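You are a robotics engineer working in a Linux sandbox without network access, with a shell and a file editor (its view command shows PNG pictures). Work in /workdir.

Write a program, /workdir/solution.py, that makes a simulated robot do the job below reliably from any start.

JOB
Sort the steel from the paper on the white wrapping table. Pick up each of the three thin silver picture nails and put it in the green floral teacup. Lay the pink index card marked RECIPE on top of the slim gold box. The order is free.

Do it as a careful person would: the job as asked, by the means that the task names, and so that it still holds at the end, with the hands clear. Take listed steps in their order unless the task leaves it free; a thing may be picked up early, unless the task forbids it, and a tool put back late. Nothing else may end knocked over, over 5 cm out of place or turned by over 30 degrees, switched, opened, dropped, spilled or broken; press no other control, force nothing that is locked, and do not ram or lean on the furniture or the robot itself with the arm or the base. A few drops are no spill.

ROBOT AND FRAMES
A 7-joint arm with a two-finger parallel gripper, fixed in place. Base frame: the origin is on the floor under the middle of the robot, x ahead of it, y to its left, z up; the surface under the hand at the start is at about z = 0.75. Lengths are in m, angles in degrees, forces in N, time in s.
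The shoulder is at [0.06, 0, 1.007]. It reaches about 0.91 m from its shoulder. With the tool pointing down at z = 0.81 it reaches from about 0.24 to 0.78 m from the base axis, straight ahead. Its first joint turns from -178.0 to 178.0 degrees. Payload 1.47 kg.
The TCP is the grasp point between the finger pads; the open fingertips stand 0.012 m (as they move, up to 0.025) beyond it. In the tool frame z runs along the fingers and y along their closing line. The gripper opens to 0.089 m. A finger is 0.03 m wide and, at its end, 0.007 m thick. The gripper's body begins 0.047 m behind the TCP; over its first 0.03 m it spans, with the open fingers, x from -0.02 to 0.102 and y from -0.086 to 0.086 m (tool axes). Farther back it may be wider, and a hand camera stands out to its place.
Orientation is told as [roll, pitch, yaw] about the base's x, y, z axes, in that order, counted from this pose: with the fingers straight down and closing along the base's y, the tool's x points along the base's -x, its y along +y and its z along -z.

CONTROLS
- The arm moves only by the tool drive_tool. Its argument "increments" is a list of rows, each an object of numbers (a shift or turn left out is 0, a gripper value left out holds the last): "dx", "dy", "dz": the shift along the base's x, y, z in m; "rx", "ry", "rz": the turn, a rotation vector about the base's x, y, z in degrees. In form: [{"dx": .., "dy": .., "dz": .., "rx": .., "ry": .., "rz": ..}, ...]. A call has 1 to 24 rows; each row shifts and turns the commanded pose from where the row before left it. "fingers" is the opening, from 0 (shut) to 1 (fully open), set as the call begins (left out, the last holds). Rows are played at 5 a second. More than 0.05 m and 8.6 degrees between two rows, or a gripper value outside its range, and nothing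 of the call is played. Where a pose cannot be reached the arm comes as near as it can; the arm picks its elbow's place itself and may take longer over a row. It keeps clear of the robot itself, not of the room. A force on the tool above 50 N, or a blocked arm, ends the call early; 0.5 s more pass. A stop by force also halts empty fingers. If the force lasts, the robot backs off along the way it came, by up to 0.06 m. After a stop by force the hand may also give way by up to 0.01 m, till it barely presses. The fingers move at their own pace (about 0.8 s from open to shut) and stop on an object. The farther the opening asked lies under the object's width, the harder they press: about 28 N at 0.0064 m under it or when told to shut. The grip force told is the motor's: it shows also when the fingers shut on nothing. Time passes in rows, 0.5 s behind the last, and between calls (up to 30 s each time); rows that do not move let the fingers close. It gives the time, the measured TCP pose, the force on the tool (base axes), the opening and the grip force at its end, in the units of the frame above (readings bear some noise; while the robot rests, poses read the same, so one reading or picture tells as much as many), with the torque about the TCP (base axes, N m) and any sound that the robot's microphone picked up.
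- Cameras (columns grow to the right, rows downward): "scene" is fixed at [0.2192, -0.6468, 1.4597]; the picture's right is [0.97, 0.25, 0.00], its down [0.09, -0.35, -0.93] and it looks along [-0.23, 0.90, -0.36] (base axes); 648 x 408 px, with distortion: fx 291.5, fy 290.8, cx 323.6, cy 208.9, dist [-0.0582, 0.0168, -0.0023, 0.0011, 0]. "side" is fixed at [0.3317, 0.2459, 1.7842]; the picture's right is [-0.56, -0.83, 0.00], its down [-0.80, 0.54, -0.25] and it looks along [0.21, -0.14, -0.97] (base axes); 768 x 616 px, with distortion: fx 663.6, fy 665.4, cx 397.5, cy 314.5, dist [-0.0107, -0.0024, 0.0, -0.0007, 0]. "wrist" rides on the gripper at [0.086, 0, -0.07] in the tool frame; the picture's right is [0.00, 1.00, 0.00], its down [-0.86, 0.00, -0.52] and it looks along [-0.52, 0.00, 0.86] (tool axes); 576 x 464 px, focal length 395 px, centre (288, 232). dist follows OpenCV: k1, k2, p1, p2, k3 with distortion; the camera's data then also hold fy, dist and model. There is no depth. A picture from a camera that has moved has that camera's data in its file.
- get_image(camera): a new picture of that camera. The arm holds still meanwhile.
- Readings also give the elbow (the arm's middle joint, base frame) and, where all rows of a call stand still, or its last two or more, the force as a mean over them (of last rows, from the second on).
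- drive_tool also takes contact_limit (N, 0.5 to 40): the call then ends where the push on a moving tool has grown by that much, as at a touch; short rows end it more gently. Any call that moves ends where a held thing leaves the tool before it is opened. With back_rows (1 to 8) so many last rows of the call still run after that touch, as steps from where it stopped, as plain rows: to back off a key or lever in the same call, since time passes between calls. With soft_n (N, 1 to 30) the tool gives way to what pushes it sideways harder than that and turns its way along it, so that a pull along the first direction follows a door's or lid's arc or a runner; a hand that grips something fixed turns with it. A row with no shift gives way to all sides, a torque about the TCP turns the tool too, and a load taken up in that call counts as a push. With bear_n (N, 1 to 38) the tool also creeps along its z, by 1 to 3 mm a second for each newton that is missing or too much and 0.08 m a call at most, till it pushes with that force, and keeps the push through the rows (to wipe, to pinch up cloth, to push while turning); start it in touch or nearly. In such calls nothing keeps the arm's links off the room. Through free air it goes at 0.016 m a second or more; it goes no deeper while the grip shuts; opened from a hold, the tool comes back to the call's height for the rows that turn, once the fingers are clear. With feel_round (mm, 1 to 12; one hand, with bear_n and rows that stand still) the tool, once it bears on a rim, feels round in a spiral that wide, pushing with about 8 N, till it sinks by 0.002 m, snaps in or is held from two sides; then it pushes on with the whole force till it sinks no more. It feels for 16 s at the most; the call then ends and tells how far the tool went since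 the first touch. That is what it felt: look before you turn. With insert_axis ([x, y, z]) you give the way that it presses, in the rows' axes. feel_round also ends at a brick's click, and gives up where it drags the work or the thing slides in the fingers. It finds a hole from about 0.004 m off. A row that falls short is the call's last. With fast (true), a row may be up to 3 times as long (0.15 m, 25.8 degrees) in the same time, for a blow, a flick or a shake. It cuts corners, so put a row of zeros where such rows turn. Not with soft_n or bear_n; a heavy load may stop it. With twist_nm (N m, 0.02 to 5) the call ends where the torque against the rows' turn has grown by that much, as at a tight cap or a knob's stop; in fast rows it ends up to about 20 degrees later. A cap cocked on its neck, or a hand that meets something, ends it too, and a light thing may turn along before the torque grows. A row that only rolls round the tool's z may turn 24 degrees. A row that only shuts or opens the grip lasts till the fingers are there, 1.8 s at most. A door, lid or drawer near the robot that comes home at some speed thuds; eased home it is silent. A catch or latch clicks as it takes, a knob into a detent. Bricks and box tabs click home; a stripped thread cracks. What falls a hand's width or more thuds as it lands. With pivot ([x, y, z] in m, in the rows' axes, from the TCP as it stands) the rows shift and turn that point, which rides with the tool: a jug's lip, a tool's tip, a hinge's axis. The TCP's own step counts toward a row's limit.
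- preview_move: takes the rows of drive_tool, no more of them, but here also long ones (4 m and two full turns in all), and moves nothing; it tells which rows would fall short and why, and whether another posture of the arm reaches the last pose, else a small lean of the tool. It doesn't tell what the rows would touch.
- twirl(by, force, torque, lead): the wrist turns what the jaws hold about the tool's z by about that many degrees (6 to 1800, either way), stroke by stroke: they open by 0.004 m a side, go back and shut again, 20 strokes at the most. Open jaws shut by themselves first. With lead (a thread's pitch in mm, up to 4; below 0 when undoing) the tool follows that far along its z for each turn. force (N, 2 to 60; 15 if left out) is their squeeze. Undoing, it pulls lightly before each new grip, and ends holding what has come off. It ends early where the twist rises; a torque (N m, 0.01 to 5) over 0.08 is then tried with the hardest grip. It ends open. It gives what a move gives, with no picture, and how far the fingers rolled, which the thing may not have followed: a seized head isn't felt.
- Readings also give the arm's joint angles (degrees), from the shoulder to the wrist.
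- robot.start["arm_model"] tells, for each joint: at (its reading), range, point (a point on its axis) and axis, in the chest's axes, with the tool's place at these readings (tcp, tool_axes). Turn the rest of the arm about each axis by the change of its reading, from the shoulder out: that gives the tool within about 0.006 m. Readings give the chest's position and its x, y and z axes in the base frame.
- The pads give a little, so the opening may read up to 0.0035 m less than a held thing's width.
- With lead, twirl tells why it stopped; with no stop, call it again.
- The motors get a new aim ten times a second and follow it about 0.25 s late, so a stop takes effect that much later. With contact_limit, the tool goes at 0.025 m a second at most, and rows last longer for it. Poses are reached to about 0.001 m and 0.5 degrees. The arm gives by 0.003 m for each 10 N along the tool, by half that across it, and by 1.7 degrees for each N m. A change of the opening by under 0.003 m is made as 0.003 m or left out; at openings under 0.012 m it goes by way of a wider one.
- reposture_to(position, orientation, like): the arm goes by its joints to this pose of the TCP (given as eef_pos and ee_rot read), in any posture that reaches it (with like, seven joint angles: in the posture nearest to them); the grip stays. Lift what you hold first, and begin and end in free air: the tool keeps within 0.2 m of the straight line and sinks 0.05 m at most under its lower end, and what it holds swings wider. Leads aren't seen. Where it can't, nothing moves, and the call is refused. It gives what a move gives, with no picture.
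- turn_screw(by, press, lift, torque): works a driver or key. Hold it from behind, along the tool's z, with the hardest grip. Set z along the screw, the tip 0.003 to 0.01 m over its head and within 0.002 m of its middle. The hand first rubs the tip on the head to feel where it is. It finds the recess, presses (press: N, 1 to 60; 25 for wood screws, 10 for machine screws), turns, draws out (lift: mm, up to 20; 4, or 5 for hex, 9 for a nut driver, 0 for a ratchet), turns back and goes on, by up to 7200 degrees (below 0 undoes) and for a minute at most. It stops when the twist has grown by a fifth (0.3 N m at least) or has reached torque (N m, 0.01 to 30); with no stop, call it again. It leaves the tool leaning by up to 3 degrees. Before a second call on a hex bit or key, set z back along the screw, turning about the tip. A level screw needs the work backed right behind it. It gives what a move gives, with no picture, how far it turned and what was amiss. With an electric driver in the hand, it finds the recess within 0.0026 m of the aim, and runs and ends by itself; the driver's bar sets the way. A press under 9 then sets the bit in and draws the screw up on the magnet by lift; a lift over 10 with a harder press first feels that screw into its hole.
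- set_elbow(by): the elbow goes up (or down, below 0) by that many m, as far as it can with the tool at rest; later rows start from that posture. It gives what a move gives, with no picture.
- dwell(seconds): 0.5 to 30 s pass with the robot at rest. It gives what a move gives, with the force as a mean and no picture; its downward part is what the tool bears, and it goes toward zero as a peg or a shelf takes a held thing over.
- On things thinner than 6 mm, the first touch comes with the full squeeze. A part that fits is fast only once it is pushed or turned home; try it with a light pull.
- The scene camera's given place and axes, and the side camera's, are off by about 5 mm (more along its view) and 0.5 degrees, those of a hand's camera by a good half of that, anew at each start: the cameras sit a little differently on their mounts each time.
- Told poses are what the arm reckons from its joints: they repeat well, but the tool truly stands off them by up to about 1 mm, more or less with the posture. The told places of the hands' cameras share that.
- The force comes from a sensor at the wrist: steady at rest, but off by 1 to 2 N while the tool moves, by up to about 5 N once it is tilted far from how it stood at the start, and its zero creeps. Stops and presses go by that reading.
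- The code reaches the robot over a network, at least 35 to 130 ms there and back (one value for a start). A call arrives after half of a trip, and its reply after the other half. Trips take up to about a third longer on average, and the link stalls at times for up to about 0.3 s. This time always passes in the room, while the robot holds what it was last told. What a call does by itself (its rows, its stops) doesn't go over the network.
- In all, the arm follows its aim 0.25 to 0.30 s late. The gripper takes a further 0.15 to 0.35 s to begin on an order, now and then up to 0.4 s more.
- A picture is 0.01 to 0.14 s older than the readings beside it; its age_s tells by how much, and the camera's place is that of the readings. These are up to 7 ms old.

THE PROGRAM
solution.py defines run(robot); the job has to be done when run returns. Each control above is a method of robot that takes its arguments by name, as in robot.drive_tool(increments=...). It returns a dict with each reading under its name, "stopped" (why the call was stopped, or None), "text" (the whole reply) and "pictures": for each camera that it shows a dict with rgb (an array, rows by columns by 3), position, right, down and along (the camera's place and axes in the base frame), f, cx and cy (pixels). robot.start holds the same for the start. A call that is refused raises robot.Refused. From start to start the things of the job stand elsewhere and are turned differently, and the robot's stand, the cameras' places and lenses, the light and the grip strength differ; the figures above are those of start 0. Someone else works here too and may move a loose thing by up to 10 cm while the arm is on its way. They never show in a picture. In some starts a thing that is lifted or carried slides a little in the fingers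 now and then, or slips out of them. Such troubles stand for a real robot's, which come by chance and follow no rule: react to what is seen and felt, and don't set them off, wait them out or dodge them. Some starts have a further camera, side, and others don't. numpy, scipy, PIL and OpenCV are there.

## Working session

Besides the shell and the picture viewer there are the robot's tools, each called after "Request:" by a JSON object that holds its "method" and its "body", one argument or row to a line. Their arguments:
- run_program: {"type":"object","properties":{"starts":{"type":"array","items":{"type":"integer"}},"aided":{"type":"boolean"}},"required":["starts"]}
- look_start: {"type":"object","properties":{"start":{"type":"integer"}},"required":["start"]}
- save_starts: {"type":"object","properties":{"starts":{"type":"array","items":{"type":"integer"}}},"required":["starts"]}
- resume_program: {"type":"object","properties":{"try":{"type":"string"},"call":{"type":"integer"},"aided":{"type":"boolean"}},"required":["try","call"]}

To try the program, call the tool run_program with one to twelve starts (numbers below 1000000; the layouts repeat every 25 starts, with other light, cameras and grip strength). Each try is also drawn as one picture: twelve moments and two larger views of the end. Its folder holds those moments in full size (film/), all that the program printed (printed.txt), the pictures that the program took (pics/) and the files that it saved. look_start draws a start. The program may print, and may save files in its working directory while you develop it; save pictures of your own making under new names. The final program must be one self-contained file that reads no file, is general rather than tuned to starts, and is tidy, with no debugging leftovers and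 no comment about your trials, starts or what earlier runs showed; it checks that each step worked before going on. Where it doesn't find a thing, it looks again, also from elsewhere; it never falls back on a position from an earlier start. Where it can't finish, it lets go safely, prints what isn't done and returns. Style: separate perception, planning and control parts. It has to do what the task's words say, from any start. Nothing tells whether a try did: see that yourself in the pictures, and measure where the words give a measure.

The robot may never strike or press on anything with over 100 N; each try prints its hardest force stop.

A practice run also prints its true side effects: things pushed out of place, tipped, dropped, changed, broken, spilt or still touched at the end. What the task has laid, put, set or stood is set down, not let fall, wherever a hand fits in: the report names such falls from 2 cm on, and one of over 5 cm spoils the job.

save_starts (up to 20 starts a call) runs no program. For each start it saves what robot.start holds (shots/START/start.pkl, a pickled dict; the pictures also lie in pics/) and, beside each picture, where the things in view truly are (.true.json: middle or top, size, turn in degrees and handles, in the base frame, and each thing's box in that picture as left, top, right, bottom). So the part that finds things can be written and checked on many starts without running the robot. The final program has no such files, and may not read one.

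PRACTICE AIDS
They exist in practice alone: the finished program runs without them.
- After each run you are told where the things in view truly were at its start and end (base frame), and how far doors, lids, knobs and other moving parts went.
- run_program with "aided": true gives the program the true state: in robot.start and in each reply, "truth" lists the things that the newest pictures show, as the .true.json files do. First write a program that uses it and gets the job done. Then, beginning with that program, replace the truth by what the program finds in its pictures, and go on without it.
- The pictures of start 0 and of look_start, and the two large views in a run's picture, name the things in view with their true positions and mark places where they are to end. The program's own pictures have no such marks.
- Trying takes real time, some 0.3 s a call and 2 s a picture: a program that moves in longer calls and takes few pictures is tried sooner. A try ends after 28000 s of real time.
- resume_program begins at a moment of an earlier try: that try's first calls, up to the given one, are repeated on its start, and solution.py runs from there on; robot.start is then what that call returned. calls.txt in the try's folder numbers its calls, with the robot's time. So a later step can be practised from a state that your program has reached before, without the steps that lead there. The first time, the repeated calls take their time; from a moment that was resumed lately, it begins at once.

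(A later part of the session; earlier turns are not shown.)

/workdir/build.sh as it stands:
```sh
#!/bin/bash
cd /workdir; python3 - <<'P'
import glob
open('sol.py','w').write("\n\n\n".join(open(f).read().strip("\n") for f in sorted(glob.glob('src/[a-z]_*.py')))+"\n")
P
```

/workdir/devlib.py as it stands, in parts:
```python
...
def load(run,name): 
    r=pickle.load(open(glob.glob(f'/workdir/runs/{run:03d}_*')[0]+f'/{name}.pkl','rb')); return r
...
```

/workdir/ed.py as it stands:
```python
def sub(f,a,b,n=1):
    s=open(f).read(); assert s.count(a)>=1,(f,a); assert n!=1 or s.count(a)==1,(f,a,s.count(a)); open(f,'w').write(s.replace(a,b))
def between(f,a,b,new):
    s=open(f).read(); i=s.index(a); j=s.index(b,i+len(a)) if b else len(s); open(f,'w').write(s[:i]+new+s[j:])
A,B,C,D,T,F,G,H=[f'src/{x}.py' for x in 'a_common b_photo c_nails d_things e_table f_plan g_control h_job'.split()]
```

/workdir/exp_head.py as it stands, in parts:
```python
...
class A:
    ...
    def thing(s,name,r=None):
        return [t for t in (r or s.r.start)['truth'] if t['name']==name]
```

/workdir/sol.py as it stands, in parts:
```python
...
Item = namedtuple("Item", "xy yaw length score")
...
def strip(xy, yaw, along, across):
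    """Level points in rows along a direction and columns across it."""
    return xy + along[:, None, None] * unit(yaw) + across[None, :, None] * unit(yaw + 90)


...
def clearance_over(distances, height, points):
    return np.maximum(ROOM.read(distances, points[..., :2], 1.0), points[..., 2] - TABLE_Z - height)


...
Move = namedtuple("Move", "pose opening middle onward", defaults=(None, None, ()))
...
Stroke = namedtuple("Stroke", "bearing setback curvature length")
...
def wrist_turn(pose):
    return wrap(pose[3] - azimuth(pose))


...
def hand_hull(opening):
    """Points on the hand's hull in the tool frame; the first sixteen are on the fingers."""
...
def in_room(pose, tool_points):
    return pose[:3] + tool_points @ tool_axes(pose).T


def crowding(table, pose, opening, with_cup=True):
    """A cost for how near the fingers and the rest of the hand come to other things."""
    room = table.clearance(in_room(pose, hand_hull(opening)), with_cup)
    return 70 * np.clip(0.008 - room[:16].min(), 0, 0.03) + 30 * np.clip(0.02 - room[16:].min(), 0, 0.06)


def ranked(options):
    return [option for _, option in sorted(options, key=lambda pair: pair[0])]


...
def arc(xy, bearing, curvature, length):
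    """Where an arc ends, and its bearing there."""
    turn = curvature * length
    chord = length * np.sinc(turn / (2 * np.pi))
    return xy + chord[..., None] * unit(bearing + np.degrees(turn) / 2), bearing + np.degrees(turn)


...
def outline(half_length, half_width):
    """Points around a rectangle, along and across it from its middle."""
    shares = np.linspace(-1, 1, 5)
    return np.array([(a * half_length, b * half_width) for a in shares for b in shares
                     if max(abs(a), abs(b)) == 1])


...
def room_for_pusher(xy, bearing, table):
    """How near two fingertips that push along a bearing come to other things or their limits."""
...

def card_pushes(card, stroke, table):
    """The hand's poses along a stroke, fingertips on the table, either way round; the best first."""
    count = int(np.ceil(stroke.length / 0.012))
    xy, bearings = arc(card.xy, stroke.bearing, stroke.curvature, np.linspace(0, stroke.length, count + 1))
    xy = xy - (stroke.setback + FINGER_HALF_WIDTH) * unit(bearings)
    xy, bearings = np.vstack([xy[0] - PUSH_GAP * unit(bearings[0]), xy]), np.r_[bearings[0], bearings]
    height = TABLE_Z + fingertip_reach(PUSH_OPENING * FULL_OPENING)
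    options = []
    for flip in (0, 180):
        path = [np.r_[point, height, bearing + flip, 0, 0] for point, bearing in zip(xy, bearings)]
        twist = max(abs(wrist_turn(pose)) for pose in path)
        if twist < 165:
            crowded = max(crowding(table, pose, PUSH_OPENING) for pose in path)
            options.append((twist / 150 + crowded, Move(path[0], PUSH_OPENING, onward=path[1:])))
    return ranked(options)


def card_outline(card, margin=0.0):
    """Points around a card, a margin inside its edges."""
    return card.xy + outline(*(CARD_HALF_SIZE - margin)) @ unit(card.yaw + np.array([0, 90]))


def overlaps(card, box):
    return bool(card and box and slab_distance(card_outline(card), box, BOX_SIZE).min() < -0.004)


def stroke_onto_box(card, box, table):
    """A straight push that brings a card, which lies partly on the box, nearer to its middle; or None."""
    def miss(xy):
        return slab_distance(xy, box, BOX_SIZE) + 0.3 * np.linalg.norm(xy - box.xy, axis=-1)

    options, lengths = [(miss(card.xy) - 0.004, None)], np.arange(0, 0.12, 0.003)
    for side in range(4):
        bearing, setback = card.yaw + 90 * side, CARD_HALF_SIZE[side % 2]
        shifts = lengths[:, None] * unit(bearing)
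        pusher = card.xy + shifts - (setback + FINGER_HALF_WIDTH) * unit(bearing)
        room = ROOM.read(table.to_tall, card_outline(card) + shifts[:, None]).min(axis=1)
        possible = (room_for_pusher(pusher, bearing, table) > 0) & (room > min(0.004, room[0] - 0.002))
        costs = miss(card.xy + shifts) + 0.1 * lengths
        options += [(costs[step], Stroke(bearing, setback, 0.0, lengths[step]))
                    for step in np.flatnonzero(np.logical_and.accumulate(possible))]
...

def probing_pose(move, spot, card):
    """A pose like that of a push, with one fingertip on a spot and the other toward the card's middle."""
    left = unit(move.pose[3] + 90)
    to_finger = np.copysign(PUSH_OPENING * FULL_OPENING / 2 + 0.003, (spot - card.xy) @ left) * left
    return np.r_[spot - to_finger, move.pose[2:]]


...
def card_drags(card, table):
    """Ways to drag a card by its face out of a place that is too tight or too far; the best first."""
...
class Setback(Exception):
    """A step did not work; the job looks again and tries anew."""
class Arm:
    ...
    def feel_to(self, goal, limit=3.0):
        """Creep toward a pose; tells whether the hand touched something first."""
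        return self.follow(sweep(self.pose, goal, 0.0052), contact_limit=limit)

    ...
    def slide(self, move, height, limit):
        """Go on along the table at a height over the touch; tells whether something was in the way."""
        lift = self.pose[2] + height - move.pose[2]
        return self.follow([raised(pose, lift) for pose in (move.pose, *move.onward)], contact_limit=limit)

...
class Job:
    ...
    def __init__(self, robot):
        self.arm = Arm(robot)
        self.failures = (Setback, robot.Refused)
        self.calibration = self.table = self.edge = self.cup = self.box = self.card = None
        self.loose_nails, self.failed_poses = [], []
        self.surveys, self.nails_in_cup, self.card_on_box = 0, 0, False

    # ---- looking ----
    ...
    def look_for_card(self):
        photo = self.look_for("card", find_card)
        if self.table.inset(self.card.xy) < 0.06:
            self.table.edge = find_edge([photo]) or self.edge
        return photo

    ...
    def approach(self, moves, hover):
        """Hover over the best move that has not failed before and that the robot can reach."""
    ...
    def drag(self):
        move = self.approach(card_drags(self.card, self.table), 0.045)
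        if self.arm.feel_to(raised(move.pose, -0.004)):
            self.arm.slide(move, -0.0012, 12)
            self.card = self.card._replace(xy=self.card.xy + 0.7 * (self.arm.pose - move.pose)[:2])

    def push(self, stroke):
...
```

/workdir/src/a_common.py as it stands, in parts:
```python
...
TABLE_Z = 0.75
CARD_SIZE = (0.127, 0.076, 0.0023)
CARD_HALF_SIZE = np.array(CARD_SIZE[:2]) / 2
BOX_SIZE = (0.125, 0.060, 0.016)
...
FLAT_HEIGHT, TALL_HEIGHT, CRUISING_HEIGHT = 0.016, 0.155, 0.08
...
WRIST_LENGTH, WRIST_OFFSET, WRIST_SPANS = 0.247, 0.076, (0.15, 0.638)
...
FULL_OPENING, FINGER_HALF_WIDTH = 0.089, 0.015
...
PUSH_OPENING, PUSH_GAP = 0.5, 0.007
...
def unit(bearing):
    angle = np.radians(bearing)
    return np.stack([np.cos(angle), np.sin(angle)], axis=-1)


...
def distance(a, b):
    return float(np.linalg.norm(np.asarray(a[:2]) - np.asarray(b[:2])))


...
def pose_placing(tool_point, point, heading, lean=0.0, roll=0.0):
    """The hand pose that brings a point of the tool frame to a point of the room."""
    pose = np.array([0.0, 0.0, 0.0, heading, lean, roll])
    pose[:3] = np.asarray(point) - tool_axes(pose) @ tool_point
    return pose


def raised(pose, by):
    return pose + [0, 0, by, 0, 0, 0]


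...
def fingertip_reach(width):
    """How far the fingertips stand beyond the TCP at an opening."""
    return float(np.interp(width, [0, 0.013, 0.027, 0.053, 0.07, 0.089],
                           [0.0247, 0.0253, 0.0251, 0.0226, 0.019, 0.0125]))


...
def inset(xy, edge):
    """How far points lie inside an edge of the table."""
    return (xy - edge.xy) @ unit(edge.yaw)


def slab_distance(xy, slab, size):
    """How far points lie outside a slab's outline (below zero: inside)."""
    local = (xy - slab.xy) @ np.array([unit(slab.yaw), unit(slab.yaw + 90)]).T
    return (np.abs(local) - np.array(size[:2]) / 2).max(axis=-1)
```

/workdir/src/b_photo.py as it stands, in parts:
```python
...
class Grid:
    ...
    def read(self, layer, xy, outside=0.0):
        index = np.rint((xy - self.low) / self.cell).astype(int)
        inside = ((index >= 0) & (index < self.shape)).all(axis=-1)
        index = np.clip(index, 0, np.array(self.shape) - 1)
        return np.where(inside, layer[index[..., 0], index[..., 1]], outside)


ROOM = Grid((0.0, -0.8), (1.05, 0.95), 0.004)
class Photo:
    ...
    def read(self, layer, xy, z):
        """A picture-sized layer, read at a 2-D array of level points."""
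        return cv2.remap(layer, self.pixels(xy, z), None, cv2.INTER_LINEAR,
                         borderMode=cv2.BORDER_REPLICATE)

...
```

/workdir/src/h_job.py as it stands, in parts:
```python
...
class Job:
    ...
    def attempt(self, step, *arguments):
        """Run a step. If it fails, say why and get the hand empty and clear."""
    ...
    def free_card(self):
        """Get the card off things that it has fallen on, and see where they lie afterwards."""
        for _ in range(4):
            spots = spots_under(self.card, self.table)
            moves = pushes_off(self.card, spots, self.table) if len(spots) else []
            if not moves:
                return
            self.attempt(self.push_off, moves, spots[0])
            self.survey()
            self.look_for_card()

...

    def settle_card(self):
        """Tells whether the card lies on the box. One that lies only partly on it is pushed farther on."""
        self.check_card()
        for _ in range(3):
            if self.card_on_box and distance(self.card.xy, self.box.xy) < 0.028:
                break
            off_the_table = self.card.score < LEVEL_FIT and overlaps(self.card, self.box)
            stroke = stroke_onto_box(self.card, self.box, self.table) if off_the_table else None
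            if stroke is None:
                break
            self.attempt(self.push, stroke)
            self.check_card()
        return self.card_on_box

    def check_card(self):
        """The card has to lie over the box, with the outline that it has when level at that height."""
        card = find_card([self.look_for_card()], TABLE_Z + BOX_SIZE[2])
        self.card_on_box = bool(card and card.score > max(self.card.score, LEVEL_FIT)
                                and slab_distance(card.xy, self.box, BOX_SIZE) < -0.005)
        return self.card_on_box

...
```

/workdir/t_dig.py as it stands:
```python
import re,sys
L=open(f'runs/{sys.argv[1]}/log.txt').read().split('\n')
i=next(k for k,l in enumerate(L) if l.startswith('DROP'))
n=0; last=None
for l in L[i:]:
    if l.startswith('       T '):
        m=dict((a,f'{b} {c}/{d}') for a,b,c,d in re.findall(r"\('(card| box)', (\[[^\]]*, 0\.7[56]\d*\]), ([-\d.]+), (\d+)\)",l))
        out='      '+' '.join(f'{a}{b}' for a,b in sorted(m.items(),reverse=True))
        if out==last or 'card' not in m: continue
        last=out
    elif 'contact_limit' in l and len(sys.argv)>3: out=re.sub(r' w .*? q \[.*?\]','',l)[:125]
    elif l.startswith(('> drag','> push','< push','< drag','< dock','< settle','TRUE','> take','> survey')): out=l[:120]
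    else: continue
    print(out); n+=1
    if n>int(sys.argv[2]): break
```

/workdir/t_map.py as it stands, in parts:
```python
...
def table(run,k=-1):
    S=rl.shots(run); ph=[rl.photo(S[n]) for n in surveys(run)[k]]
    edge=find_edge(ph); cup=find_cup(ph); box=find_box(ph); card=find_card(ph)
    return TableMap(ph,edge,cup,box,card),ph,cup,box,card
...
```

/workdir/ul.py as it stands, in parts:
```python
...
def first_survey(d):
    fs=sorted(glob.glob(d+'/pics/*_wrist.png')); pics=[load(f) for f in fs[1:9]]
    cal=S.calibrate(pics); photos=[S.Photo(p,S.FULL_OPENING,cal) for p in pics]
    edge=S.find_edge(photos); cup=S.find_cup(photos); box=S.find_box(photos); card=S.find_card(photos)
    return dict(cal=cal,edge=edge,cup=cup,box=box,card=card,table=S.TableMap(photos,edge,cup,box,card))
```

View /workdir/runs/030_start294/film.png

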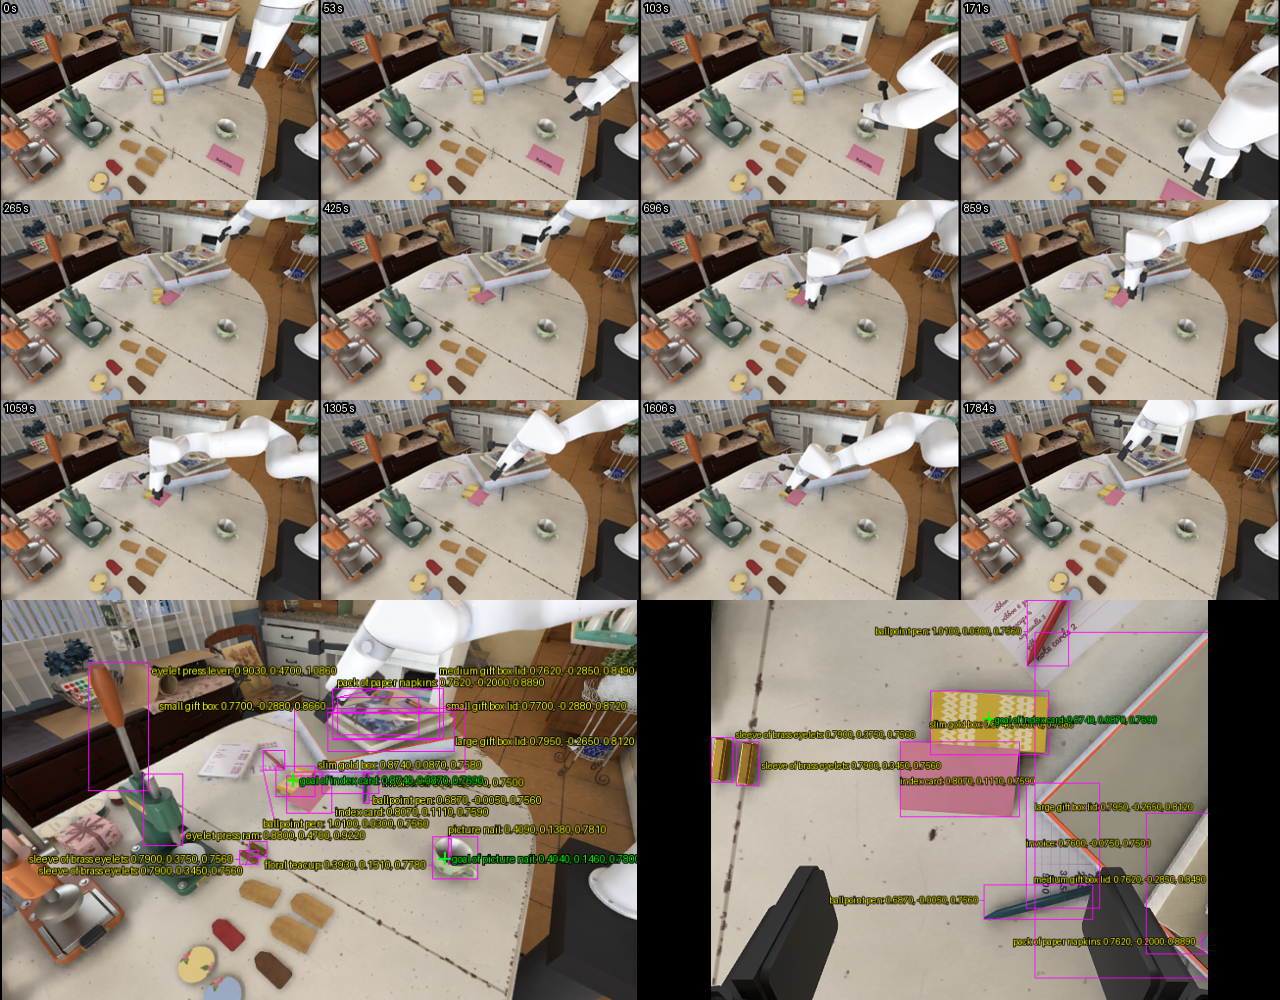

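```bash
cd /workdir && python3 - <<'EOF'
from ed import *
between(F,'def card_pushes(card, stroke, table):','def probing_pose(','''def card_pushes(card, stroke, table):
    """The hand's poses along a stroke, fingertips on the table; the best first.

    The hand may stand either way round. It leans over the card where it could not reach upright.
    """
    count = int(np.ceil(stroke.length / 0.012))
    xy, bearings = arc(card.xy, stroke.bearing, stroke.curvature, np.linspace(0, stroke.length, count + 1))
    xy = xy - stroke.setback * unit(bearings)
    xy, bearings = np.vstack([xy[0] - PUSH_GAP * unit(bearings[0]), xy]), np.r_[bearings[0], bearings]
    options = []
    for flip, lean in ((0, 0), (180, 0), (180, 15), (180, 30)):
        front = [FINGER_HALF_WIDTH * (-1 if flip else 1), 0, fingertip_reach(PUSH_OPENING * FULL_OPENING)]
        path = [pose_placing(front, [*point, TABLE_Z], bearing + flip, lean)
                for point, bearing in zip(xy, bearings)]
        twist = max(abs(wrist_turn(pose)) for pose in path)
        if twist < 165 and max(map(wrist_span, path)) < WRIST_SPANS[1]:
            crowded = max(crowding(table, pose, PUSH_OPENING) for pose in path)
            options.append((twist / 150 + lean / 3 + crowded, Move(path[0], PUSH_OPENING, onward=path[1:])))
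    return ranked(options)


def card_outline(card, margin=0.0):
    """Points around a card, a margin inside its edges."""
    return card.xy + outline(*(CARD_HALF_SIZE - margin)) @ unit(card.yaw + np.array([0, 90]))


def overlaps(card, box):
    return bool(card and box and slab_distance(card_outline(card), box, BOX_SIZE).min() < 0)


def centring_stroke(card, box, table):
    """A straight push that brings a card, which lies on the box, nearer to its middle; or None."""
    def miss(xy):
        return slab_distance(xy, box, BOX_SIZE) + 0.3 * np.linalg.norm(xy - box.xy, axis=-1)

    options, lengths = [(miss(card.xy) - 0.004, None)], np.arange(0, 0.07, 0.003)
    for side in range(4):
        bearing, setback = card.yaw + 90 * side, CARD_HALF_SIZE[side % 2]
        shifts = lengths[:, None] * unit(bearing)
        pusher = card.xy + shifts - (setback + FINGER_HALF_WIDTH) * unit(bearing)
        room = ROOM.read(table.to_tall, card_outline(card) + shifts[:, None]).min(axis=1)
        possible = (room_for_pusher(pusher, bearing, table) > 0) & (room > min(0.004, room[0] - 0.002))
        costs = miss(card.xy + shifts) + 0.1 * lengths
        options += [(costs[step], Stroke(bearing, setback, 0.0, lengths[step]))
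                    for step in np.flatnonzero(np.logical_and.accumulate(possible))]
    return ranked(options)[0]


def spots_under(card, table):
    """Where flat things lie under the card, the middles of those things first."""
    points = ROOM.points()
    under = (table.to_flat < 0) & (slab_distance(points, card, CARD_SIZE) < -0.004)
    return points[under][np.argsort(table.to_flat[under])] if under.sum() > 3 else []


def pushes_off(card, spots, box, table):
    """Straight pushes that take the card off what it lies on; first those that meet least else.

    None of them drives the card against the box, or the hand against a tall thing.
    """
    options = []
    for side in range(4):
        bearing = card.yaw + 90 * side
        setback, half_width = CARD_HALF_SIZE[::-1 if side % 2 else 1]
        length = setback + ((spots - card.xy) @ unit(bearing)).max() + 0.012
        along, across = setback + np.linspace(0, length, 20), np.linspace(-half_width, half_width, 20)
        lane = strip(card.xy, bearing, along, across)
        if (slab_distance(lane, box, BOX_SIZE) < 0).mean() > 0.1:
            continue
        in_way = [ROOM.read(layer, lane) < 0 for layer in (table.to_flat, table.to_tall, table.to_cup)]
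        cost = length * (1 + 20 * np.sum([*in_way, table.inset(lane) < 0], axis=0).mean())
        for move in card_pushes(card, Stroke(bearing, setback, 0.0, length), table):
            hull = in_room(move.pose, hand_hull(PUSH_OPENING))
            if clearance_over(table.to_tall, TALL_HEIGHT, hull).min() > 0:
                options.append((cost, move))
                break
    return ranked(options)


''')
between(H,'    def settle_card(self):','    def check_card(self):','''    def settle_card(self):
        """Tells whether the card lies on the box. One that lies far off its middle is pushed farther on."""
        for _ in range(3):
            off_middle = self.check_card() and distance(self.card.xy, self.box.xy) > 0.028
            stroke = centring_stroke(self.card, self.box, self.table) if off_middle else None
            if stroke is None:
                return self.card_on_box
            self.attempt(self.push, stroke)
        return self.check_card()

''')
sub(H,'pushes_off(self.card, spots, self.table)','pushes_off(self.card, spots, self.box, self.table)')
EOF
grep -n "def check_card" -A8 src/h_job.py; grep -n "def drag" -B1 -A6 src/h_job.py; cat src/b_photo.py | sed -n 1,60p
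```

```text
352:    def check_card(self):
353-        """The card has to lie over the box, with the outline that it has when level at that height."""
354-        card = find_card([self.look_for_card()], TABLE_Z + BOX_SIZE[2])
355-        self.card_on_box = bool(card and card.score > max(self.card.score, LEVEL_FIT)
356-                                and slab_distance(card.xy, self.box, BOX_SIZE) < -0.005)
357-        return self.card_on_box
358-
359-    # ---- the whole ----
360-
276-
277:    def drag(self):
278-        move = self.approach(card_drags(self.card, self.table), 0.045)
279-        if self.arm.feel_to(raised(move.pose, -0.004)):
280-            self.arm.slide(move, -0.0012, 12)
281-            self.card = self.card._replace(xy=self.card.xy + 0.7 * (self.arm.pose - move.pose)[:2])
282-
283-    def push(self, stroke):
# ======================================================================================
# Perception
# ======================================================================================

Calibration = namedtuple("Calibration", "white shift")
UNCALIBRATED = Calibration(np.zeros(3), np.zeros(3))


class Grid:
    """A raster over a level patch of the room: rows run along x, columns along y."""

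    def __init__(self, low, high, cell):
        self.low, self.cell = np.array(low, float), cell
        self.shape = tuple(np.maximum(np.ceil((np.array(high) - self.low) / cell), 2).astype(int))

    @classmethod
    def around(cls, xy, radius, cell):
        return cls(np.asarray(xy) - radius, np.asarray(xy) + radius, cell)

    def points(self):
        return self.place(np.stack(np.indices(self.shape), axis=-1))

    def place(self, index):
        return self.low + np.asarray(index) * self.cell

    def read(self, layer, xy, outside=0.0):
        index = np.rint((xy - self.low) / self.cell).astype(int)
        inside = ((index >= 0) & (index < self.shape)).all(axis=-1)
        index = np.clip(index, 0, np.array(self.shape) - 1)
        return np.where(inside, layer[index[..., 0], index[..., 1]], outside)


ROOM = Grid((0.0, -0.8), (1.05, 0.95), 0.004)


class Photo:
    """A wrist picture in log colour, which can be read at points of the room."""

    def __init__(self, picture, finger_width, calibration=UNCALIBRATED):
        self.axes = np.array([picture["right"], picture["down"], picture["along"]], float)
        self.position = np.array(picture["position"], float) + calibration.shift @ self.axes
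        self.focal, self.centre = picture["f"], np.array([picture["cx"], picture["cy"]])
        self.colour = np.float32(np.log(picture["rgb"] + 4.0) - calibration.white)
        self.clear = self._clear_of_fingers(finger_width, calibration.shift)

    def _clear_of_fingers(self, width, shift):
        slant = np.radians(CAMERA_SLANT)
        axes = np.array([[0, 1, 0], [-np.cos(slant), 0, -np.sin(slant)],
                         [-np.sin(slant), 0, np.cos(slant)]])
        inner, tip = width / 2, fingertip_reach(width)
        parts = [box_corners((-0.010, inner, tip - 0.02), (0.010, inner + 0.007, tip)),
                 box_corners((-0.016, inner, tip - 0.05), (0.016, inner + 0.012, tip - 0.018)),
                 box_corners((-0.012, inner, tip - 0.07), (0.012, inner + 0.04, tip - 0.055))]
        hidden = np.zeros(self.colour.shape[:2], np.uint8)
        for side, (a, b) in itertools.product((1, -1), ((0, 1), (1, 2))):
            seen = (np.vstack([parts[a], parts[b]]) * [1, side, 1] - CAMERA_IN_TOOL) @ axes.T - shift
            pixels = self.centre + self.focal * seen[:, :2] / seen[:, 2:]
            cv2.fillConvexPoly(hidden, cv2.convexHull(pixels.astype(np.int32)), 1)
        return 1 - cv2.dilate(hidden, disc(10))
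```

```bash
cd /workdir && python3 - <<'EOF'
from ed import *
sub(H,'slab_distance(card.xy, self.box, BOX_SIZE) < -0.005)','slab_distance(card.xy, self.box, BOX_SIZE) < 0.004)')
between(H,'    def drag(self):','    def push(self, stroke):','''    def drag(self):
        """Drag the card by its face. Fruitless drags shift what is under it, so only a few are tried."""
        if self.fruitless_drags >= 3:
            raise Setback("the card does not follow the fingers")
        start = self.card.xy
        move = self.approach(card_drags(self.card, self.table), 0.045)
        if self.arm.feel_to(raised(move.pose, -0.004)):
            self.arm.slide(move, -0.0012, 12)
            self.card = self.card._replace(xy=start + 0.7 * (self.arm.pose - move.pose)[:2])
        self.look_for_card()
        self.fruitless_drags += distance(start, self.card.xy) < 0.012

''')
sub(H,'''            if stroke is None:
                self.drag()
            pushable = stroke is None or self.attempt(self.push, stroke)
            self.look_for_card()
''','''            if stroke is None:
                self.drag()
                pushable = True
            else:
                pushable = self.attempt(self.push, stroke)
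                self.look_for_card()
''')
sub(H,'''        self.surveys, self.nails_in_cup, self.card_on_box = 0, 0, False
''','''        self.surveys = self.fruitless_drags = self.nails_in_cup = 0
        self.card_on_box = False
''')
EOF
./build.sh; python3 lint.py; ls runs/*/pics 2>/dev/null | head -3; python3 - <<'EOF'
import pickle
M=pickle.load(open('/workdir/maps.pkl','rb'))
print(type(M),len(M)); k=list(M)[0] if isinstance(M,dict) else 0; print(k, type(M[k]), (M[k].keys() if isinstance(M[k],dict) else [type(x) for x in M[k]]))
print(list(M)[:40] if isinstance(M,dict) else '')
EOF
```

```text
lines 1650 over110 0
[]
000_side.pngTraceback (most recent call last):
  File "<stdin>", line 2, in <module>
FileNotFoundError: [Errno 2] No such file or directory: '/workdir/maps.pkl'
```

```bash
cd /workdir && cat sol.py devtail.py devdrop2.py > solution.py && echo '_wrap(Job, "settle_card", lambda j, r: (r, _item(j.card), _item(j.box)))' >> solution.py && python3 -c "import ast;ast.parse(open('solution.py').read())"
```

```text
(no output)
```

Request:
{"method": "run_program", "body": {
  "starts": [300,302,305,306,313,315,316,319],
  "aided": true
}}

```text
start 300: the program ran to its end; ended at 412 s after 240 calls; force stops 0; side effects: none; picture: runs/031_start300/film.png
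truly, at the start (base frame, m): picture nail middle [0.532, 0.297, 0.752], turned -114.0 degrees; floral teacup middle [0.345, 0.11, 0.778], turned -52.0 degrees; picture nail middle [0.687, 0.055, 0.752], turned 42.0 degrees; picture nail middle [0.446, 0.286, 0.752], turned -47.0 degrees; index card middle [0.319, 0.294, 0.751], turned -75.0 degrees; slim gold box middle [0.795, 0.043, 0.758], turned -54.0 degrees; ballpoint pen middle [0.75, -0.085, 0.833], turned -52.0 degrees
truly, at the end (base frame, m): picture nail middle [0.34, 0.119, 0.764], turned -160.0 degrees; floral teacup middle [0.345, 0.11, 0.778], turned -52.0 degrees; picture nail middle [0.339, 0.121, 0.759], turned 19.0 degrees; picture nail middle [0.338, 0.11, 0.781], turned -87.0 degrees; index card middle [0.792, 0.06, 0.767], turned -53.0 degrees; slim gold box middle [0.795, 0.042, 0.758], turned -54.0 degrees; ballpoint pen middle [0.75, -0.085, 0.833], turned -52.0 degrees; invoice middle [0.76, -0.125, 0.75], its own corners [[0.815, -0.017, 0.75], [0.677, -0.036, 0.75], [0.705, -0.234, 0.75], [0.843, -0.215, 0.75]], 100% lying open; pack of paper napkins middle [0.762, -0.251, 0.889], turned -115.0 degrees; sleeve of brass eyelets middle [0.79, 0.295, 0.756], turned 180.0 degrees; ballpoint pen middle [1.01, -0.02, 0.756], turned -20.0 degrees; sleeve of brass eyelets middle [0.79, 0.325, 0.756], turned 180.0 degrees; large gift box lid middle [0.795, -0.315, 0.812], turned -126.0 degrees; small gift box lid middle [0.77, -0.338, 0.872], turned -112.0 degrees; medium gift box lid middle [0.762, -0.335, 0.849], turned -114.0 degrees; small gift box middle [0.77, -0.338, 0.866], turned -112.0 degrees
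truly, parts that move: eyelet press ram slides from 0 (shut) to 42 (open) mm: -0 at the start, -0 to -0 on the way, -0 at the end; eyelet press lever turns from 0 (shut) to 62 (open) degrees: -0 at the start, -0 to -0 on the way, -0 at the end
TRUE dropped 0.053 [(' card', [0.766, 0.118, 0.764], -51.0, 13), ('d box', [0.795, 0.043, 0.758], -54.0, 0)]
Setback: harness drop
Done: the nails are in the cup and the card lies on the gold box.
TRUE end [(' card', [0.792, 0.06, 0.767], -53.0, 0), ('d box', [0.795, 0.042, 0.758], -54.0, 0)]

start 302: the program ran to its end; ended at 387 s after 238 calls; force stops 0; side effects: none; picture: runs/031_start302/film.png
truly, at the start (base frame, m): picture nail middle [0.382, 0.267, 0.752], turned 128.0 degrees; floral teacup middle [0.364, 0.163, 0.778], turned -165.0 degrees; picture nail middle [0.265, 0.277, 0.752], turned -117.0 degrees; picture nail middle [0.485, 0.198, 0.752], turned 146.0 degrees; index card middle [0.305, 0.546, 0.751], turned 141.0 degrees; slim gold box middle [0.745, 0.143, 0.758], turned -54.0 degrees
truly, at the end (base frame, m): picture nail middle [0.377, 0.167, 0.765], turned -154.0 degrees; floral teacup middle [0.364, 0.163, 0.778], turned -165.0 degrees; picture nail middle [0.38, 0.159, 0.781], turned 123.0 degrees; index card middle [0.744, 0.16, 0.767], turned 126.0 degrees; slim gold box middle [0.746, 0.143, 0.758], turned -53.0 degrees; ballpoint pen middle [0.701, 0.016, 0.833], turned -52.0 degrees; invoice middle [0.71, -0.025, 0.75], its own corners [[0.765, 0.083, 0.75], [0.627, 0.064, 0.75], [0.655, -0.134, 0.75], [0.793, -0.115, 0.75]], 100% lying open; pack of paper napkins middle [0.712, -0.151, 0.889], turned -115.0 degrees; sleeve of brass eyelets middle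 [0.74, 0.395, 0.756], turned 180.0 degrees; ballpoint pen middle [0.96, 0.08, 0.756], turned -20.0 degrees; sleeve of brass eyelets middle [0.74, 0.425, 0.756], turned 180.0 degrees; large gift box lid middle [0.745, -0.215, 0.812], turned -126.0 degrees; small gift box lid middle [0.72, -0.238, 0.872], turned -112.0 degrees; medium gift box lid middle [0.712, -0.235, 0.849], turned -114.0 degrees; small gift box middle [0.72, -0.238, 0.866], turned -112.0 degrees; medium gift box middle [0.712, -0.235, 0.841], turned -114.0 degrees
truly, parts that move: eyelet press ram slides from 0 (shut) to 42 (open) mm: -0 at the start, -0 to -0 on the way, -0 at the end
TRUE dropped 0.048 [(' card', [0.718, 0.222, 0.763], 129.0, 12), ('d box', [0.745, 0.143, 0.758], -54.0, 0)]
Setback: harness drop
Done: the nails are in the cup and the card lies on the gold box.
TRUE end [(' card', [0.744, 0.16, 0.767], 126.0, 0), ('d box', [0.746, 0.143, 0.758], -53.0, 0)]

start 305: the program ran to its end; ended at 204 s after 142 calls; force stops 0; side effects: none; picture: runs/031_start305/film.png
truly, at the start (base frame, m): picture nail middle [0.757, 0.147, 0.752], turned 162.0 degrees; floral teacup middle [0.405, 0.195, 0.778], turned -153.0 degrees; picture nail middle [0.3, 0.199, 0.752], turned 38.0 degrees; picture nail middle [0.582, 0.085, 0.752], turned -80.0 degrees; index card middle [0.282, 0.424, 0.751], turned -163.0 degrees; slim gold box middle [0.745, 0.043, 0.758], turned -54.0 degrees; leather key fob middle [0.54, 0.48, 0.752], turned -95.0 degrees; badge blank middle [0.5, 0.57, 0.753], turned 180.0 degrees; wooden gift tag middle [0.55, 0.41, 0.752], turned -84.0 degrees; wooden gift tag middle [0.55, 0.35, 0.752], turned -90.0 degrees; badge blank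 middle [0.575, 0.56, 0.753], turned -150.0 degrees
truly, at the end (base frame, m): picture nail middle [0.416, 0.201, 0.765], turned -117.0 degrees; floral teacup middle [0.405, 0.195, 0.778], turned -153.0 degrees; picture nail middle [0.415, 0.201, 0.76], turned -2.0 degrees; picture nail middle [0.419, 0.194, 0.782], turned -56.0 degrees; index card middle [0.747, 0.078, 0.767], turned 132.0 degrees; slim gold box middle [0.745, 0.043, 0.758], turned -54.0 degrees; ballpoint pen middle [0.7, -0.084, 0.833], turned -52.0 degrees; invoice middle [0.71, -0.125, 0.75], its own corners [[0.765, -0.017, 0.75], [0.627, -0.036, 0.75], [0.655, -0.234, 0.75], [0.793, -0.215, 0.75]], 100% lying open; sleeve of brass eyelets middle [0.74, 0.295, 0.756], turned 180.0 degrees; sleeve of brass eyelets middle [0.74, 0.325, 0.756], turned 180.0 degrees; pack of paper napkins middle [0.712, -0.251, 0.889], turned -115.0 degrees; ballpoint pen middle [0.96, -0.02, 0.756], turned -20.0 degrees; wooden gift tag middle [0.66, 0.38, 0.752], turned -78.0 degrees; wooden gift tag middle [0.55, 0.35, 0.752], turned -90.0 degrees; ledger page middle [1.045, 0.02, 0.75], its own corners [[0.873, -0.018, 0.75], [1.038, -0.157, 0.75], [1.217, 0.057, 0.75], [1.052, 0.196, 0.75]], 100% lying open; large gift box lid middle [0.745, -0.315, 0.812], turned -126.0 degrees
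truly, parts that move: eyelet press ram slides from 0 (shut) to 42 (open) mm: -0 at the start, -0 to -0 on the way, -0 at the end
TRUE dropped 0.039 [(' card', [0.747, 0.078, 0.767], 132.0, 0), ('d box', [0.745, 0.043, 0.758], -54.0, 0)]
Setback: harness drop
Done: the nails are in the cup and the card lies on the gold box.
TRUE end [(' card', [0.747, 0.078, 0.767], 132.0, 0), ('d box', [0.745, 0.043, 0.758], -54.0, 0)]

start 306: the program ran to its end; ended at 526 s after 307 calls; force stops 0; side effects: none; picture: runs/031_start306/film.png
truly, at the start (base frame, m): picture nail middle [0.496, 0.247, 0.752], turned -155.0 degrees; floral teacup middle [0.39, 0.085, 0.778], turned 161.0 degrees; picture nail middle [0.416, 0.386, 0.752], turned -125.0 degrees; picture nail middle [0.581, 0.067, 0.752], turned -160.0 degrees; index card middle [0.297, 0.352, 0.751], turned -147.0 degrees; slim gold box middle [0.795, -0.007, 0.758], turned -54.0 degrees
truly, at the end (base frame, m): picture nail middle [0.402, 0.08, 0.765], turned -164.0 degrees; floral teacup middle [0.39, 0.085, 0.778], turned 161.0 degrees; picture nail middle [0.402, 0.079, 0.76], turned -156.0 degrees; picture nail middle [0.403, 0.073, 0.782], turned 100.0 degrees; index card middle [0.794, 0.009, 0.767], turned -53.0 degrees; slim gold box middle [0.795, -0.007, 0.758], turned -54.0 degrees; ballpoint pen middle [0.75, -0.135, 0.833], turned -52.0 degrees; invoice middle [0.76, -0.175, 0.75], its own corners [[0.815, -0.067, 0.75], [0.677, -0.086, 0.75], [0.705, -0.284, 0.75], [0.843, -0.265, 0.75]], 100% lying open; pack of paper napkins middle [0.762, -0.301, 0.889], turned -115.0 degrees; sleeve of brass eyelets middle [0.79, 0.245, 0.756], turned 180.0 degrees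; ballpoint pen middle [1.01, -0.07, 0.756], turned -20.0 degrees; sleeve of brass eyelets middle [0.79, 0.275, 0.756], turned 180.0 degrees; large gift box lid middle [0.795, -0.365, 0.812], turned -126.0 degrees; small gift box lid middle [0.77, -0.388, 0.872], turned -112.0 degrees; wooden gift tag middle [0.71, 0.33, 0.752], turned -78.0 degrees; wooden gift tag middle [0.6, 0.3, 0.752], turned -90.0 degrees
truly, parts that move: eyelet press ram slides from 0 (shut) to 42 (open) mm: -0 at the start, -0 to -0 on the way, -0 at the end; eyelet press lever turns from 0 (shut) to 62 (open) degrees: -0 at the start, -0 to -0 on the way, -0 at the end
TRUE dropped 0.054 [(' card', [0.755, 0.076, 0.762], -51.0, 11), ('d box', [0.795, -0.007, 0.758], -54.0, 0)]
Setback: harness drop
Setback: it slipped out of the fingers
Setback: it slipped out of the fingers
Done: the nails are in the cup and the card lies on the gold box.
TRUE end [(' card', [0.794, 0.009, 0.767], -53.0, 0), ('d box', [0.795, -0.007, 0.758], -54.0, 0)]

start 313: the program ran to its end; ended at 433 s after 260 calls; force stops 0; side effects: none; picture: runs/031_start313/film.png
truly, at the start (base frame, m): picture nail middle [0.479, 0.166, 0.752], turned 148.0 degrees; floral teacup middle [0.357, 0.092, 0.778], turned 45.0 degrees; picture nail middle [0.72, 0.274, 0.752], turned 78.0 degrees; picture nail middle [0.614, 0.195, 0.752], turned -133.0 degrees; index card middle [0.296, 0.335, 0.751], turned -99.0 degrees; slim gold box middle [0.795, 0.043, 0.758], turned -54.0 degrees; ballpoint pen middle [0.75, -0.085, 0.833], turned -52.0 degrees
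truly, at the end (base frame, m): picture nail middle [0.346, 0.084, 0.764], turned -173.0 degrees; floral teacup middle [0.357, 0.092, 0.778], turned 45.0 degrees; picture nail middle [0.35, 0.083, 0.759], turned -94.0 degrees; picture nail middle [0.351, 0.073, 0.782], turned 75.0 degrees; index card middle [0.793, 0.055, 0.767], turned 127.0 degrees; slim gold box middle [0.791, 0.042, 0.758], turned -49.0 degrees; ballpoint pen middle [0.75, -0.084, 0.833], turned -52.0 degrees; invoice middle [0.76, -0.125, 0.75], its own corners [[0.815, -0.017, 0.75], [0.677, -0.036, 0.75], [0.705, -0.234, 0.75], [0.843, -0.215, 0.75]], 100% lying open; pack of paper napkins middle [0.762, -0.251, 0.889], turned -115.0 degrees; sleeve of brass eyelets middle [0.79, 0.295, 0.756], turned 180.0 degrees; ballpoint pen middle [1.01, -0.02, 0.756], turned -20.0 degrees; sleeve of brass eyelets middle [0.79, 0.325, 0.756], turned 180.0 degrees; large gift box lid middle [0.795, -0.315, 0.812], turned -126.0 degrees; small gift box lid middle [0.77, -0.338, 0.872], turned -112.0 degrees; medium gift box lid middle [0.762, -0.335, 0.849], turned -114.0 degrees; medium gift box middle [0.762, -0.335, 0.841], turned -114.0 degrees
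truly, parts that move: eyelet press ram slides from 0 (shut) to 42 (open) mm: -0 at the start, -0 to -0 on the way, -0 at the end; eyelet press lever turns from 0 (shut) to 62 (open) degrees: -0 at the start, -0 to -0 on the way, -0 at the end
TRUE dropped 0.062 [(' card', [0.795, 0.116, 0.763], 144.0, 21), ('d box', [0.795, 0.043, 0.758], -54.0, 0)]
Setback: harness drop
Setback: the fingers did not land on the bare table
Done: the nails are in the cup and the card lies on the gold box.
TRUE end [(' card', [0.793, 0.055, 0.767], 127.0, 0), ('d box', [0.791, 0.042, 0.758], -49.0, 0)]

start 315: the program ran to its end; ended at 292 s after 196 calls; force stops 0; side effects: gift card blank was dropped, not set down; picture: runs/031_start315/film.png
truly, at the start (base frame, m): picture nail middle [0.483, 0.376, 0.752], turned 48.0 degrees; floral teacup middle [0.525, 0.259, 0.778], turned -119.0 degrees; picture nail middle [0.29, 0.407, 0.752], turned 12.0 degrees; picture nail middle [0.63, 0.131, 0.752], turned -45.0 degrees; index card middle [0.361, 0.269, 0.751], turned -68.0 degrees; slim gold box middle [0.795, 0.143, 0.758], turned -54.0 degrees; wooden gift tag middle [0.6, 0.45, 0.752], turned -90.0 degrees; wooden gift tag middle [0.6, 0.51, 0.752], turned -84.0 degrees
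truly, at the end (base frame, m): floral teacup middle [0.525, 0.259, 0.778], turned -119.0 degrees; index card middle [0.769, 0.24, 0.762], turned 139.0 degrees; slim gold box middle [0.795, 0.142, 0.758], turned -54.0 degrees; ballpoint pen middle [0.751, 0.015, 0.833], turned -52.0 degrees; sleeve of brass eyelets middle [0.79, 0.395, 0.756], turned 180.0 degrees; sleeve of brass eyelets middle [0.79, 0.425, 0.756], turned 180.0 degrees; invoice middle [0.76, -0.025, 0.75], its own corners [[0.815, 0.083, 0.75], [0.677, 0.064, 0.75], [0.705, -0.134, 0.75], [0.843, -0.115, 0.75]], 100% lying open; wooden gift tag middle [0.6, 0.45, 0.752], turned -90.0 degrees; wooden gift tag middle [0.71, 0.48, 0.752], turned -78.0 degrees; wooden gift tag middle [0.6, 0.51, 0.752], turned -84.0 degrees; ballpoint pen middle [1.01, 0.08, 0.756], turned -20.0 degrees; pack of paper napkins middle [0.762, -0.151, 0.889], turned -115.0 degrees; eyelet press lever middle [0.903, 0.52, 1.086], turned to -0.0 degrees (shut 0.0, open 62.0); leather key fob middle [0.7, 0.58, 0.752], turned -95.0 degrees; leather key fob middle [0.59, 0.58, 0.752], turned -95.0 degrees; ledger page middle [1.095, 0.12, 0.75], its own corners [[0.923, 0.082, 0.75], [1.088, -0.057, 0.75], [1.267, 0.157, 0.75], [1.102, 0.296, 0.75]], 100% lying open
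truly, parts that move: eyelet press ram slides from 0 (shut) to 42 (open) mm: -0 at the start, -0 to -0 on the way, -0 at the end; eyelet press lever turns from 0 (shut) to 62 (open) degrees: -0 at the start, -0 to -0 on the way, -0 at the end
TRUE dropped 0.054 [(' card', [0.77, 0.24, 0.762], 140.0, 10), ('d box', [0.795, 0.143, 0.758], -54.0, 0)]
Setback: harness drop
Setback: the card does not follow the fingers
Setback: the card does not follow the fingers
Setback: the card does not follow the fingers
Setback: the card does not follow the fingers
Setback: the card does not follow the fingers
Not done: the card does not lie on the gold box.
TRUE end [(' card', [0.769, 0.24, 0.762], 139.0, 10), ('d box', [0.795, 0.142, 0.758], -54.0, 0)]

start 316: the program ran to its end; ended at 319 s after 196 calls; force stops 0; side effects: none; picture: runs/031_start316/film.png
truly, at the start (base frame, m): picture nail middle [0.471, 0.224, 0.752], turned 117.0 degrees; floral teacup middle [0.361, 0.271, 0.778], turned 45.0 degrees; picture nail middle [0.744, 0.231, 0.752], turned -13.0 degrees; picture nail middle [0.628, 0.229, 0.752], turned -132.0 degrees; index card middle [0.342, 0.387, 0.751], turned -169.0 degrees; slim gold box middle [0.795, 0.093, 0.758], turned -54.0 degrees
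truly, at the end (base frame, m): picture nail middle [0.353, 0.262, 0.765], turned -132.0 degrees; floral teacup middle [0.361, 0.271, 0.778], turned 45.0 degrees; picture nail middle [0.354, 0.262, 0.759], turned -25.0 degrees; picture nail middle [0.356, 0.255, 0.782], turned 126.0 degrees; index card middle [0.796, 0.106, 0.767], turned 126.0 degrees; slim gold box middle [0.795, 0.093, 0.758], turned -54.0 degrees; ballpoint pen middle [0.751, -0.034, 0.833], turned -52.0 degrees; invoice middle [0.76, -0.075, 0.75], its own corners [[0.815, 0.034, 0.75], [0.677, 0.014, 0.75], [0.705, -0.184, 0.75], [0.843, -0.164, 0.75]], 100% lying open; pack of paper napkins middle [0.762, -0.201, 0.889], turned -115.0 degrees; sleeve of brass eyelets middle [0.79, 0.345, 0.756], turned 180.0 degrees; ballpoint pen middle [1.01, 0.03, 0.756], turned -20.0 degrees; sleeve of brass eyelets middle [0.79, 0.375, 0.756], turned 180.0 degrees; large gift box lid middle [0.795, -0.265, 0.812], turned -126.0 degrees; small gift box lid middle [0.77, -0.288, 0.872], turned -112.0 degrees; medium gift box lid middle [0.762, -0.285, 0.849], turned -114.0 degrees; small gift box middle [0.77, -0.288, 0.866], turned -112.0 degrees
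truly, parts that move: eyelet press ram slides from 0 (shut) to 42 (open) mm: -0 at the start, -0 to -0 on the way, -0 at the end
TRUE dropped 0.059 [(' card', [0.717, 0.198, 0.751], 133.0, 0), ('d box', [0.795, 0.093, 0.758], -54.0, 0)]
Setback: harness drop
Done: the nails are in the cup and the card lies on the gold box.
TRUE end [(' card', [0.796, 0.106, 0.767], 126.0, 0), ('d box', [0.795, 0.093, 0.758], -54.0, 0)]

start 319: the program ran to its end; ended at 369 s after 222 calls; force stops 0; side effects: none; picture: runs/031_start319/film.png
truly, at the start (base frame, m): picture nail middle [0.545, 0.356, 0.752], turned -69.0 degrees; floral teacup middle [0.393, 0.151, 0.778], turned 154.0 degrees; picture nail middle [0.69, 0.222, 0.752], turned -43.0 degrees; picture nail middle [0.663, 0.31, 0.752], turned -23.0 degrees; index card middle [0.361, 0.264, 0.751], turned -2.0 degrees; slim gold box middle [0.795, 0.093, 0.758], turned -54.0 degrees; ballpoint pen middle [0.751, -0.035, 0.833], turned -52.0 degrees; wooden gift tag middle [0.6, 0.4, 0.752], turned -90.0 degrees
truly, at the end (base frame, m): picture nail middle [0.403, 0.143, 0.765], turned -161.0 degrees; floral teacup middle [0.393, 0.151, 0.778], turned 154.0 degrees; picture nail middle [0.404, 0.143, 0.759], turned 20.0 degrees; picture nail middle [0.411, 0.139, 0.781], turned -67.0 degrees; index card middle [0.793, 0.11, 0.767], turned 127.0 degrees; slim gold box middle [0.795, 0.093, 0.758], turned -54.0 degrees; ballpoint pen middle [0.751, -0.035, 0.833], turned -52.0 degrees; invoice middle [0.76, -0.075, 0.75], its own corners [[0.815, 0.033, 0.75], [0.677, 0.014, 0.75], [0.705, -0.184, 0.75], [0.843, -0.165, 0.75]], 100% lying open; pack of paper napkins middle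 [0.762, -0.201, 0.889], turned -115.0 degrees; sleeve of brass eyelets middle [0.79, 0.345, 0.756], turned 180.0 degrees; ballpoint pen middle [1.01, 0.03, 0.756], turned -20.0 degrees; sleeve of brass eyelets middle [0.79, 0.375, 0.756], turned 180.0 degrees; large gift box lid middle [0.795, -0.265, 0.812], turned -126.0 degrees; small gift box lid middle [0.77, -0.288, 0.872], turned -112.0 degrees; medium gift box lid middle [0.762, -0.285, 0.849], turned -114.0 degrees; small gift box middle [0.77, -0.288, 0.866], turned -112.0 degrees
truly, parts that move: eyelet press ram slides from 0 (shut) to 42 (open) mm: -0 at the start, -0 to -0 on the way, -0 at the end; eyelet press lever turns from 0 (shut) to 62 (open) degrees: -0 at the start, -0 to -0 on the way, -0 at the end
TRUE dropped 0.077 [(' card', [0.803, 0.258, 0.751], -105.0, 0), ('d box', [0.795, 0.093, 0.758], -54.0, 0)]
Setback: harness drop
Done: the nails are in the cup and the card lies on the gold box.
TRUE end [(' card', [0.793, 0.11, 0.767], 127.0, 0), ('d box', [0.795, 0.093, 0.758], -54.0, 0)]
```

```bash
cd /workdir && cp final_v3.py solution.py; python3 t_dig.py 031_start315 16 v; echo; grep -n -B5 "RAISED Setback('it slipped" runs/031_start306/log.txt | grep -v "  T \[" | cut -c1-150; python3 - <<'EOF'
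import sol as S, ul, numpy as np
R=ul.first_survey('runs/031_start315'); t=R['table']; box=R['box']
card=S.Item(np.array([0.77,0.24]),-40.,.127,.9)
sp=S.spots_under(card,t); print(len(sp), box, S.overlaps(card,box))
print(S.slab_distance(S.card_outline(card),box,S.BOX_SIZE).min())
if len(sp):
    for side in range(4):
        b=card.yaw+90*side; sb=S.CARD_HALF_SIZE[side%2]
        L=sb+((sp-card.xy)@S.unit(b)).max()+.012
        print(b,round(L,3),[(np.round(m.pose,3)) for m in S.card_pushes(card,S.Stroke(b,sb,0.,L),t)])
    print(S.pushes_off(card,sp,box,t)[:1])
EOF
```

```text
TRUE dropped 0.054 [(' card', [0.77, 0.24, 0.762], 140.0, 10), ('d box', [0.795, 0.143, 0.758], -54.0, 0)]
      card[0.77, 0.24, 0.762] 140.0/10  box[0.795, 0.143, 0.758] -54.0/0
> survey []
< settle_card (False, ([0.773, 0.237], -39.1, 0.127, 0.927), ([0.797, 0.142], -53.1, 0.125, 0.726))
> drag []
158    t243 10 {'contact_limit': 3.0} [0.7588, 0.2836, 0.7861] [0.0, 15.0, -162.0] F [0.4, -0.5, 1.1] stopped in row 10: the 
159    t248 22 {'contact_limit': 12} [0.6828, 0.2842, 0.785] [0.0, 15.0, -162.0] F [1.0, -0.1, 0.4]  
> drag []
167    t259 10 {'contact_limit': 3.0} [0.7597, 0.2844, 0.786] [-0.0, 15.0, -162.0] F [0.9, 0.0, 0.8] stopped in row 10: the f
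168    t265 22 {'contact_limit': 12} [0.6823, 0.2839, 0.7836] [0.0, 15.0, -162.0] F [0.8, -0.6, 0.6]  
      card[0.77, 0.24, 0.762] 140.0/10  box[0.795, 0.142, 0.758] -54.0/0
> drag []
176    t276 10 {'contact_limit': 3.0} [0.7586, 0.2847, 0.7858] [0.0, 15.0, -162.0] F [0.9, -0.4, 1.5] stopped in row 9: the f
177    t282 22 {'contact_limit': 12} [0.6828, 0.2831, 0.7831] [-0.0, 15.0, -162.0] F [1.1, -0.4, 0.9]  
      card[0.769, 0.24, 0.762] 139.0/10  box[0.795, 0.142, 0.758] -54.0/0
> drag []
< drag RAISED Setback('the card does not follow the fingers')

320-226    t381 1 {'fingers': 0.0} [0.1977, 0.4154, 0.7511] [90.0, -0.0, -93.0] F [0.2, -1.2, -0.8] w 0.0025 q [86, 56, 20, 112, -83, 108, 79]  
321-227    t383 5  [0.1985, 0.4152, 0.7917] [90.0, -0.0, -93.0] F [0.2, -1.1, -1.3] w 0.0025 q [84, 50, 22, 116, -82, 109, 76]  
322-< take_card ([0.198, 0.416, 0.751, 86.831, 0.0, -90.0], [0.0, 0.0, 0.068])
323-> lower_onto_box []
324-229    t387 24  [0.3801, 0.2849, 0.8688] [79.0, 0.0, -113.0] F [-0.1, -1.0, -0.8] w 0.0 q [59, 21, 16, 136, -81, 88, 67] stopped in row 15: the he
325:< lower_onto_box RAISED Setback('it slipped out of the fingers')
--
369-256    t441 1 {'fingers': 0.0} [0.1979, 0.4811, 0.7511] [90.0, 0.0, -92.0] F [0.1, -0.9, -1.2] w 0.0025 q [101, 59, 3, 100, -78, 97, 70]  
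370-257    t442 5  [0.198, 0.481, 0.7906] [90.0, -0.0, -92.0] F [0.3, -1.0, -0.9] w 0.0025 q [101, 53, 3, 104, -78, 98, 67]  
371-< take_card ([0.198, 0.481, 0.751, 88.261, 0.0, -90.0], [0.0, 0.0, 0.063])
372-> lower_onto_box []
373-259    t447 24  [0.4107, 0.2843, 0.8678] [77.0, 0.0, -115.0] F [-0.1, -0.3, -0.6] w 0.0 q [76, 21, -7, 133, -79, 78, 63] stopped in row 17: the he
374:< lower_onto_box RAISED Setback('it slipped out of the fingers')
34 Item(xy=array([0.79705436, 0.14000804]), yaw=np.float64(-53.75651086151237), length=0.125, score=np.float64(0.836151351577619)) True
-0.014512520996098328
-40.0 0.132 []
50.0 0.037 []
140.0 0.046 []
230.0 0.084 [array([8.00e-01, 2.75e-01, 7.78e-01, 4.10e+02, 3.00e+01, 0.00e+00])]
[]
```

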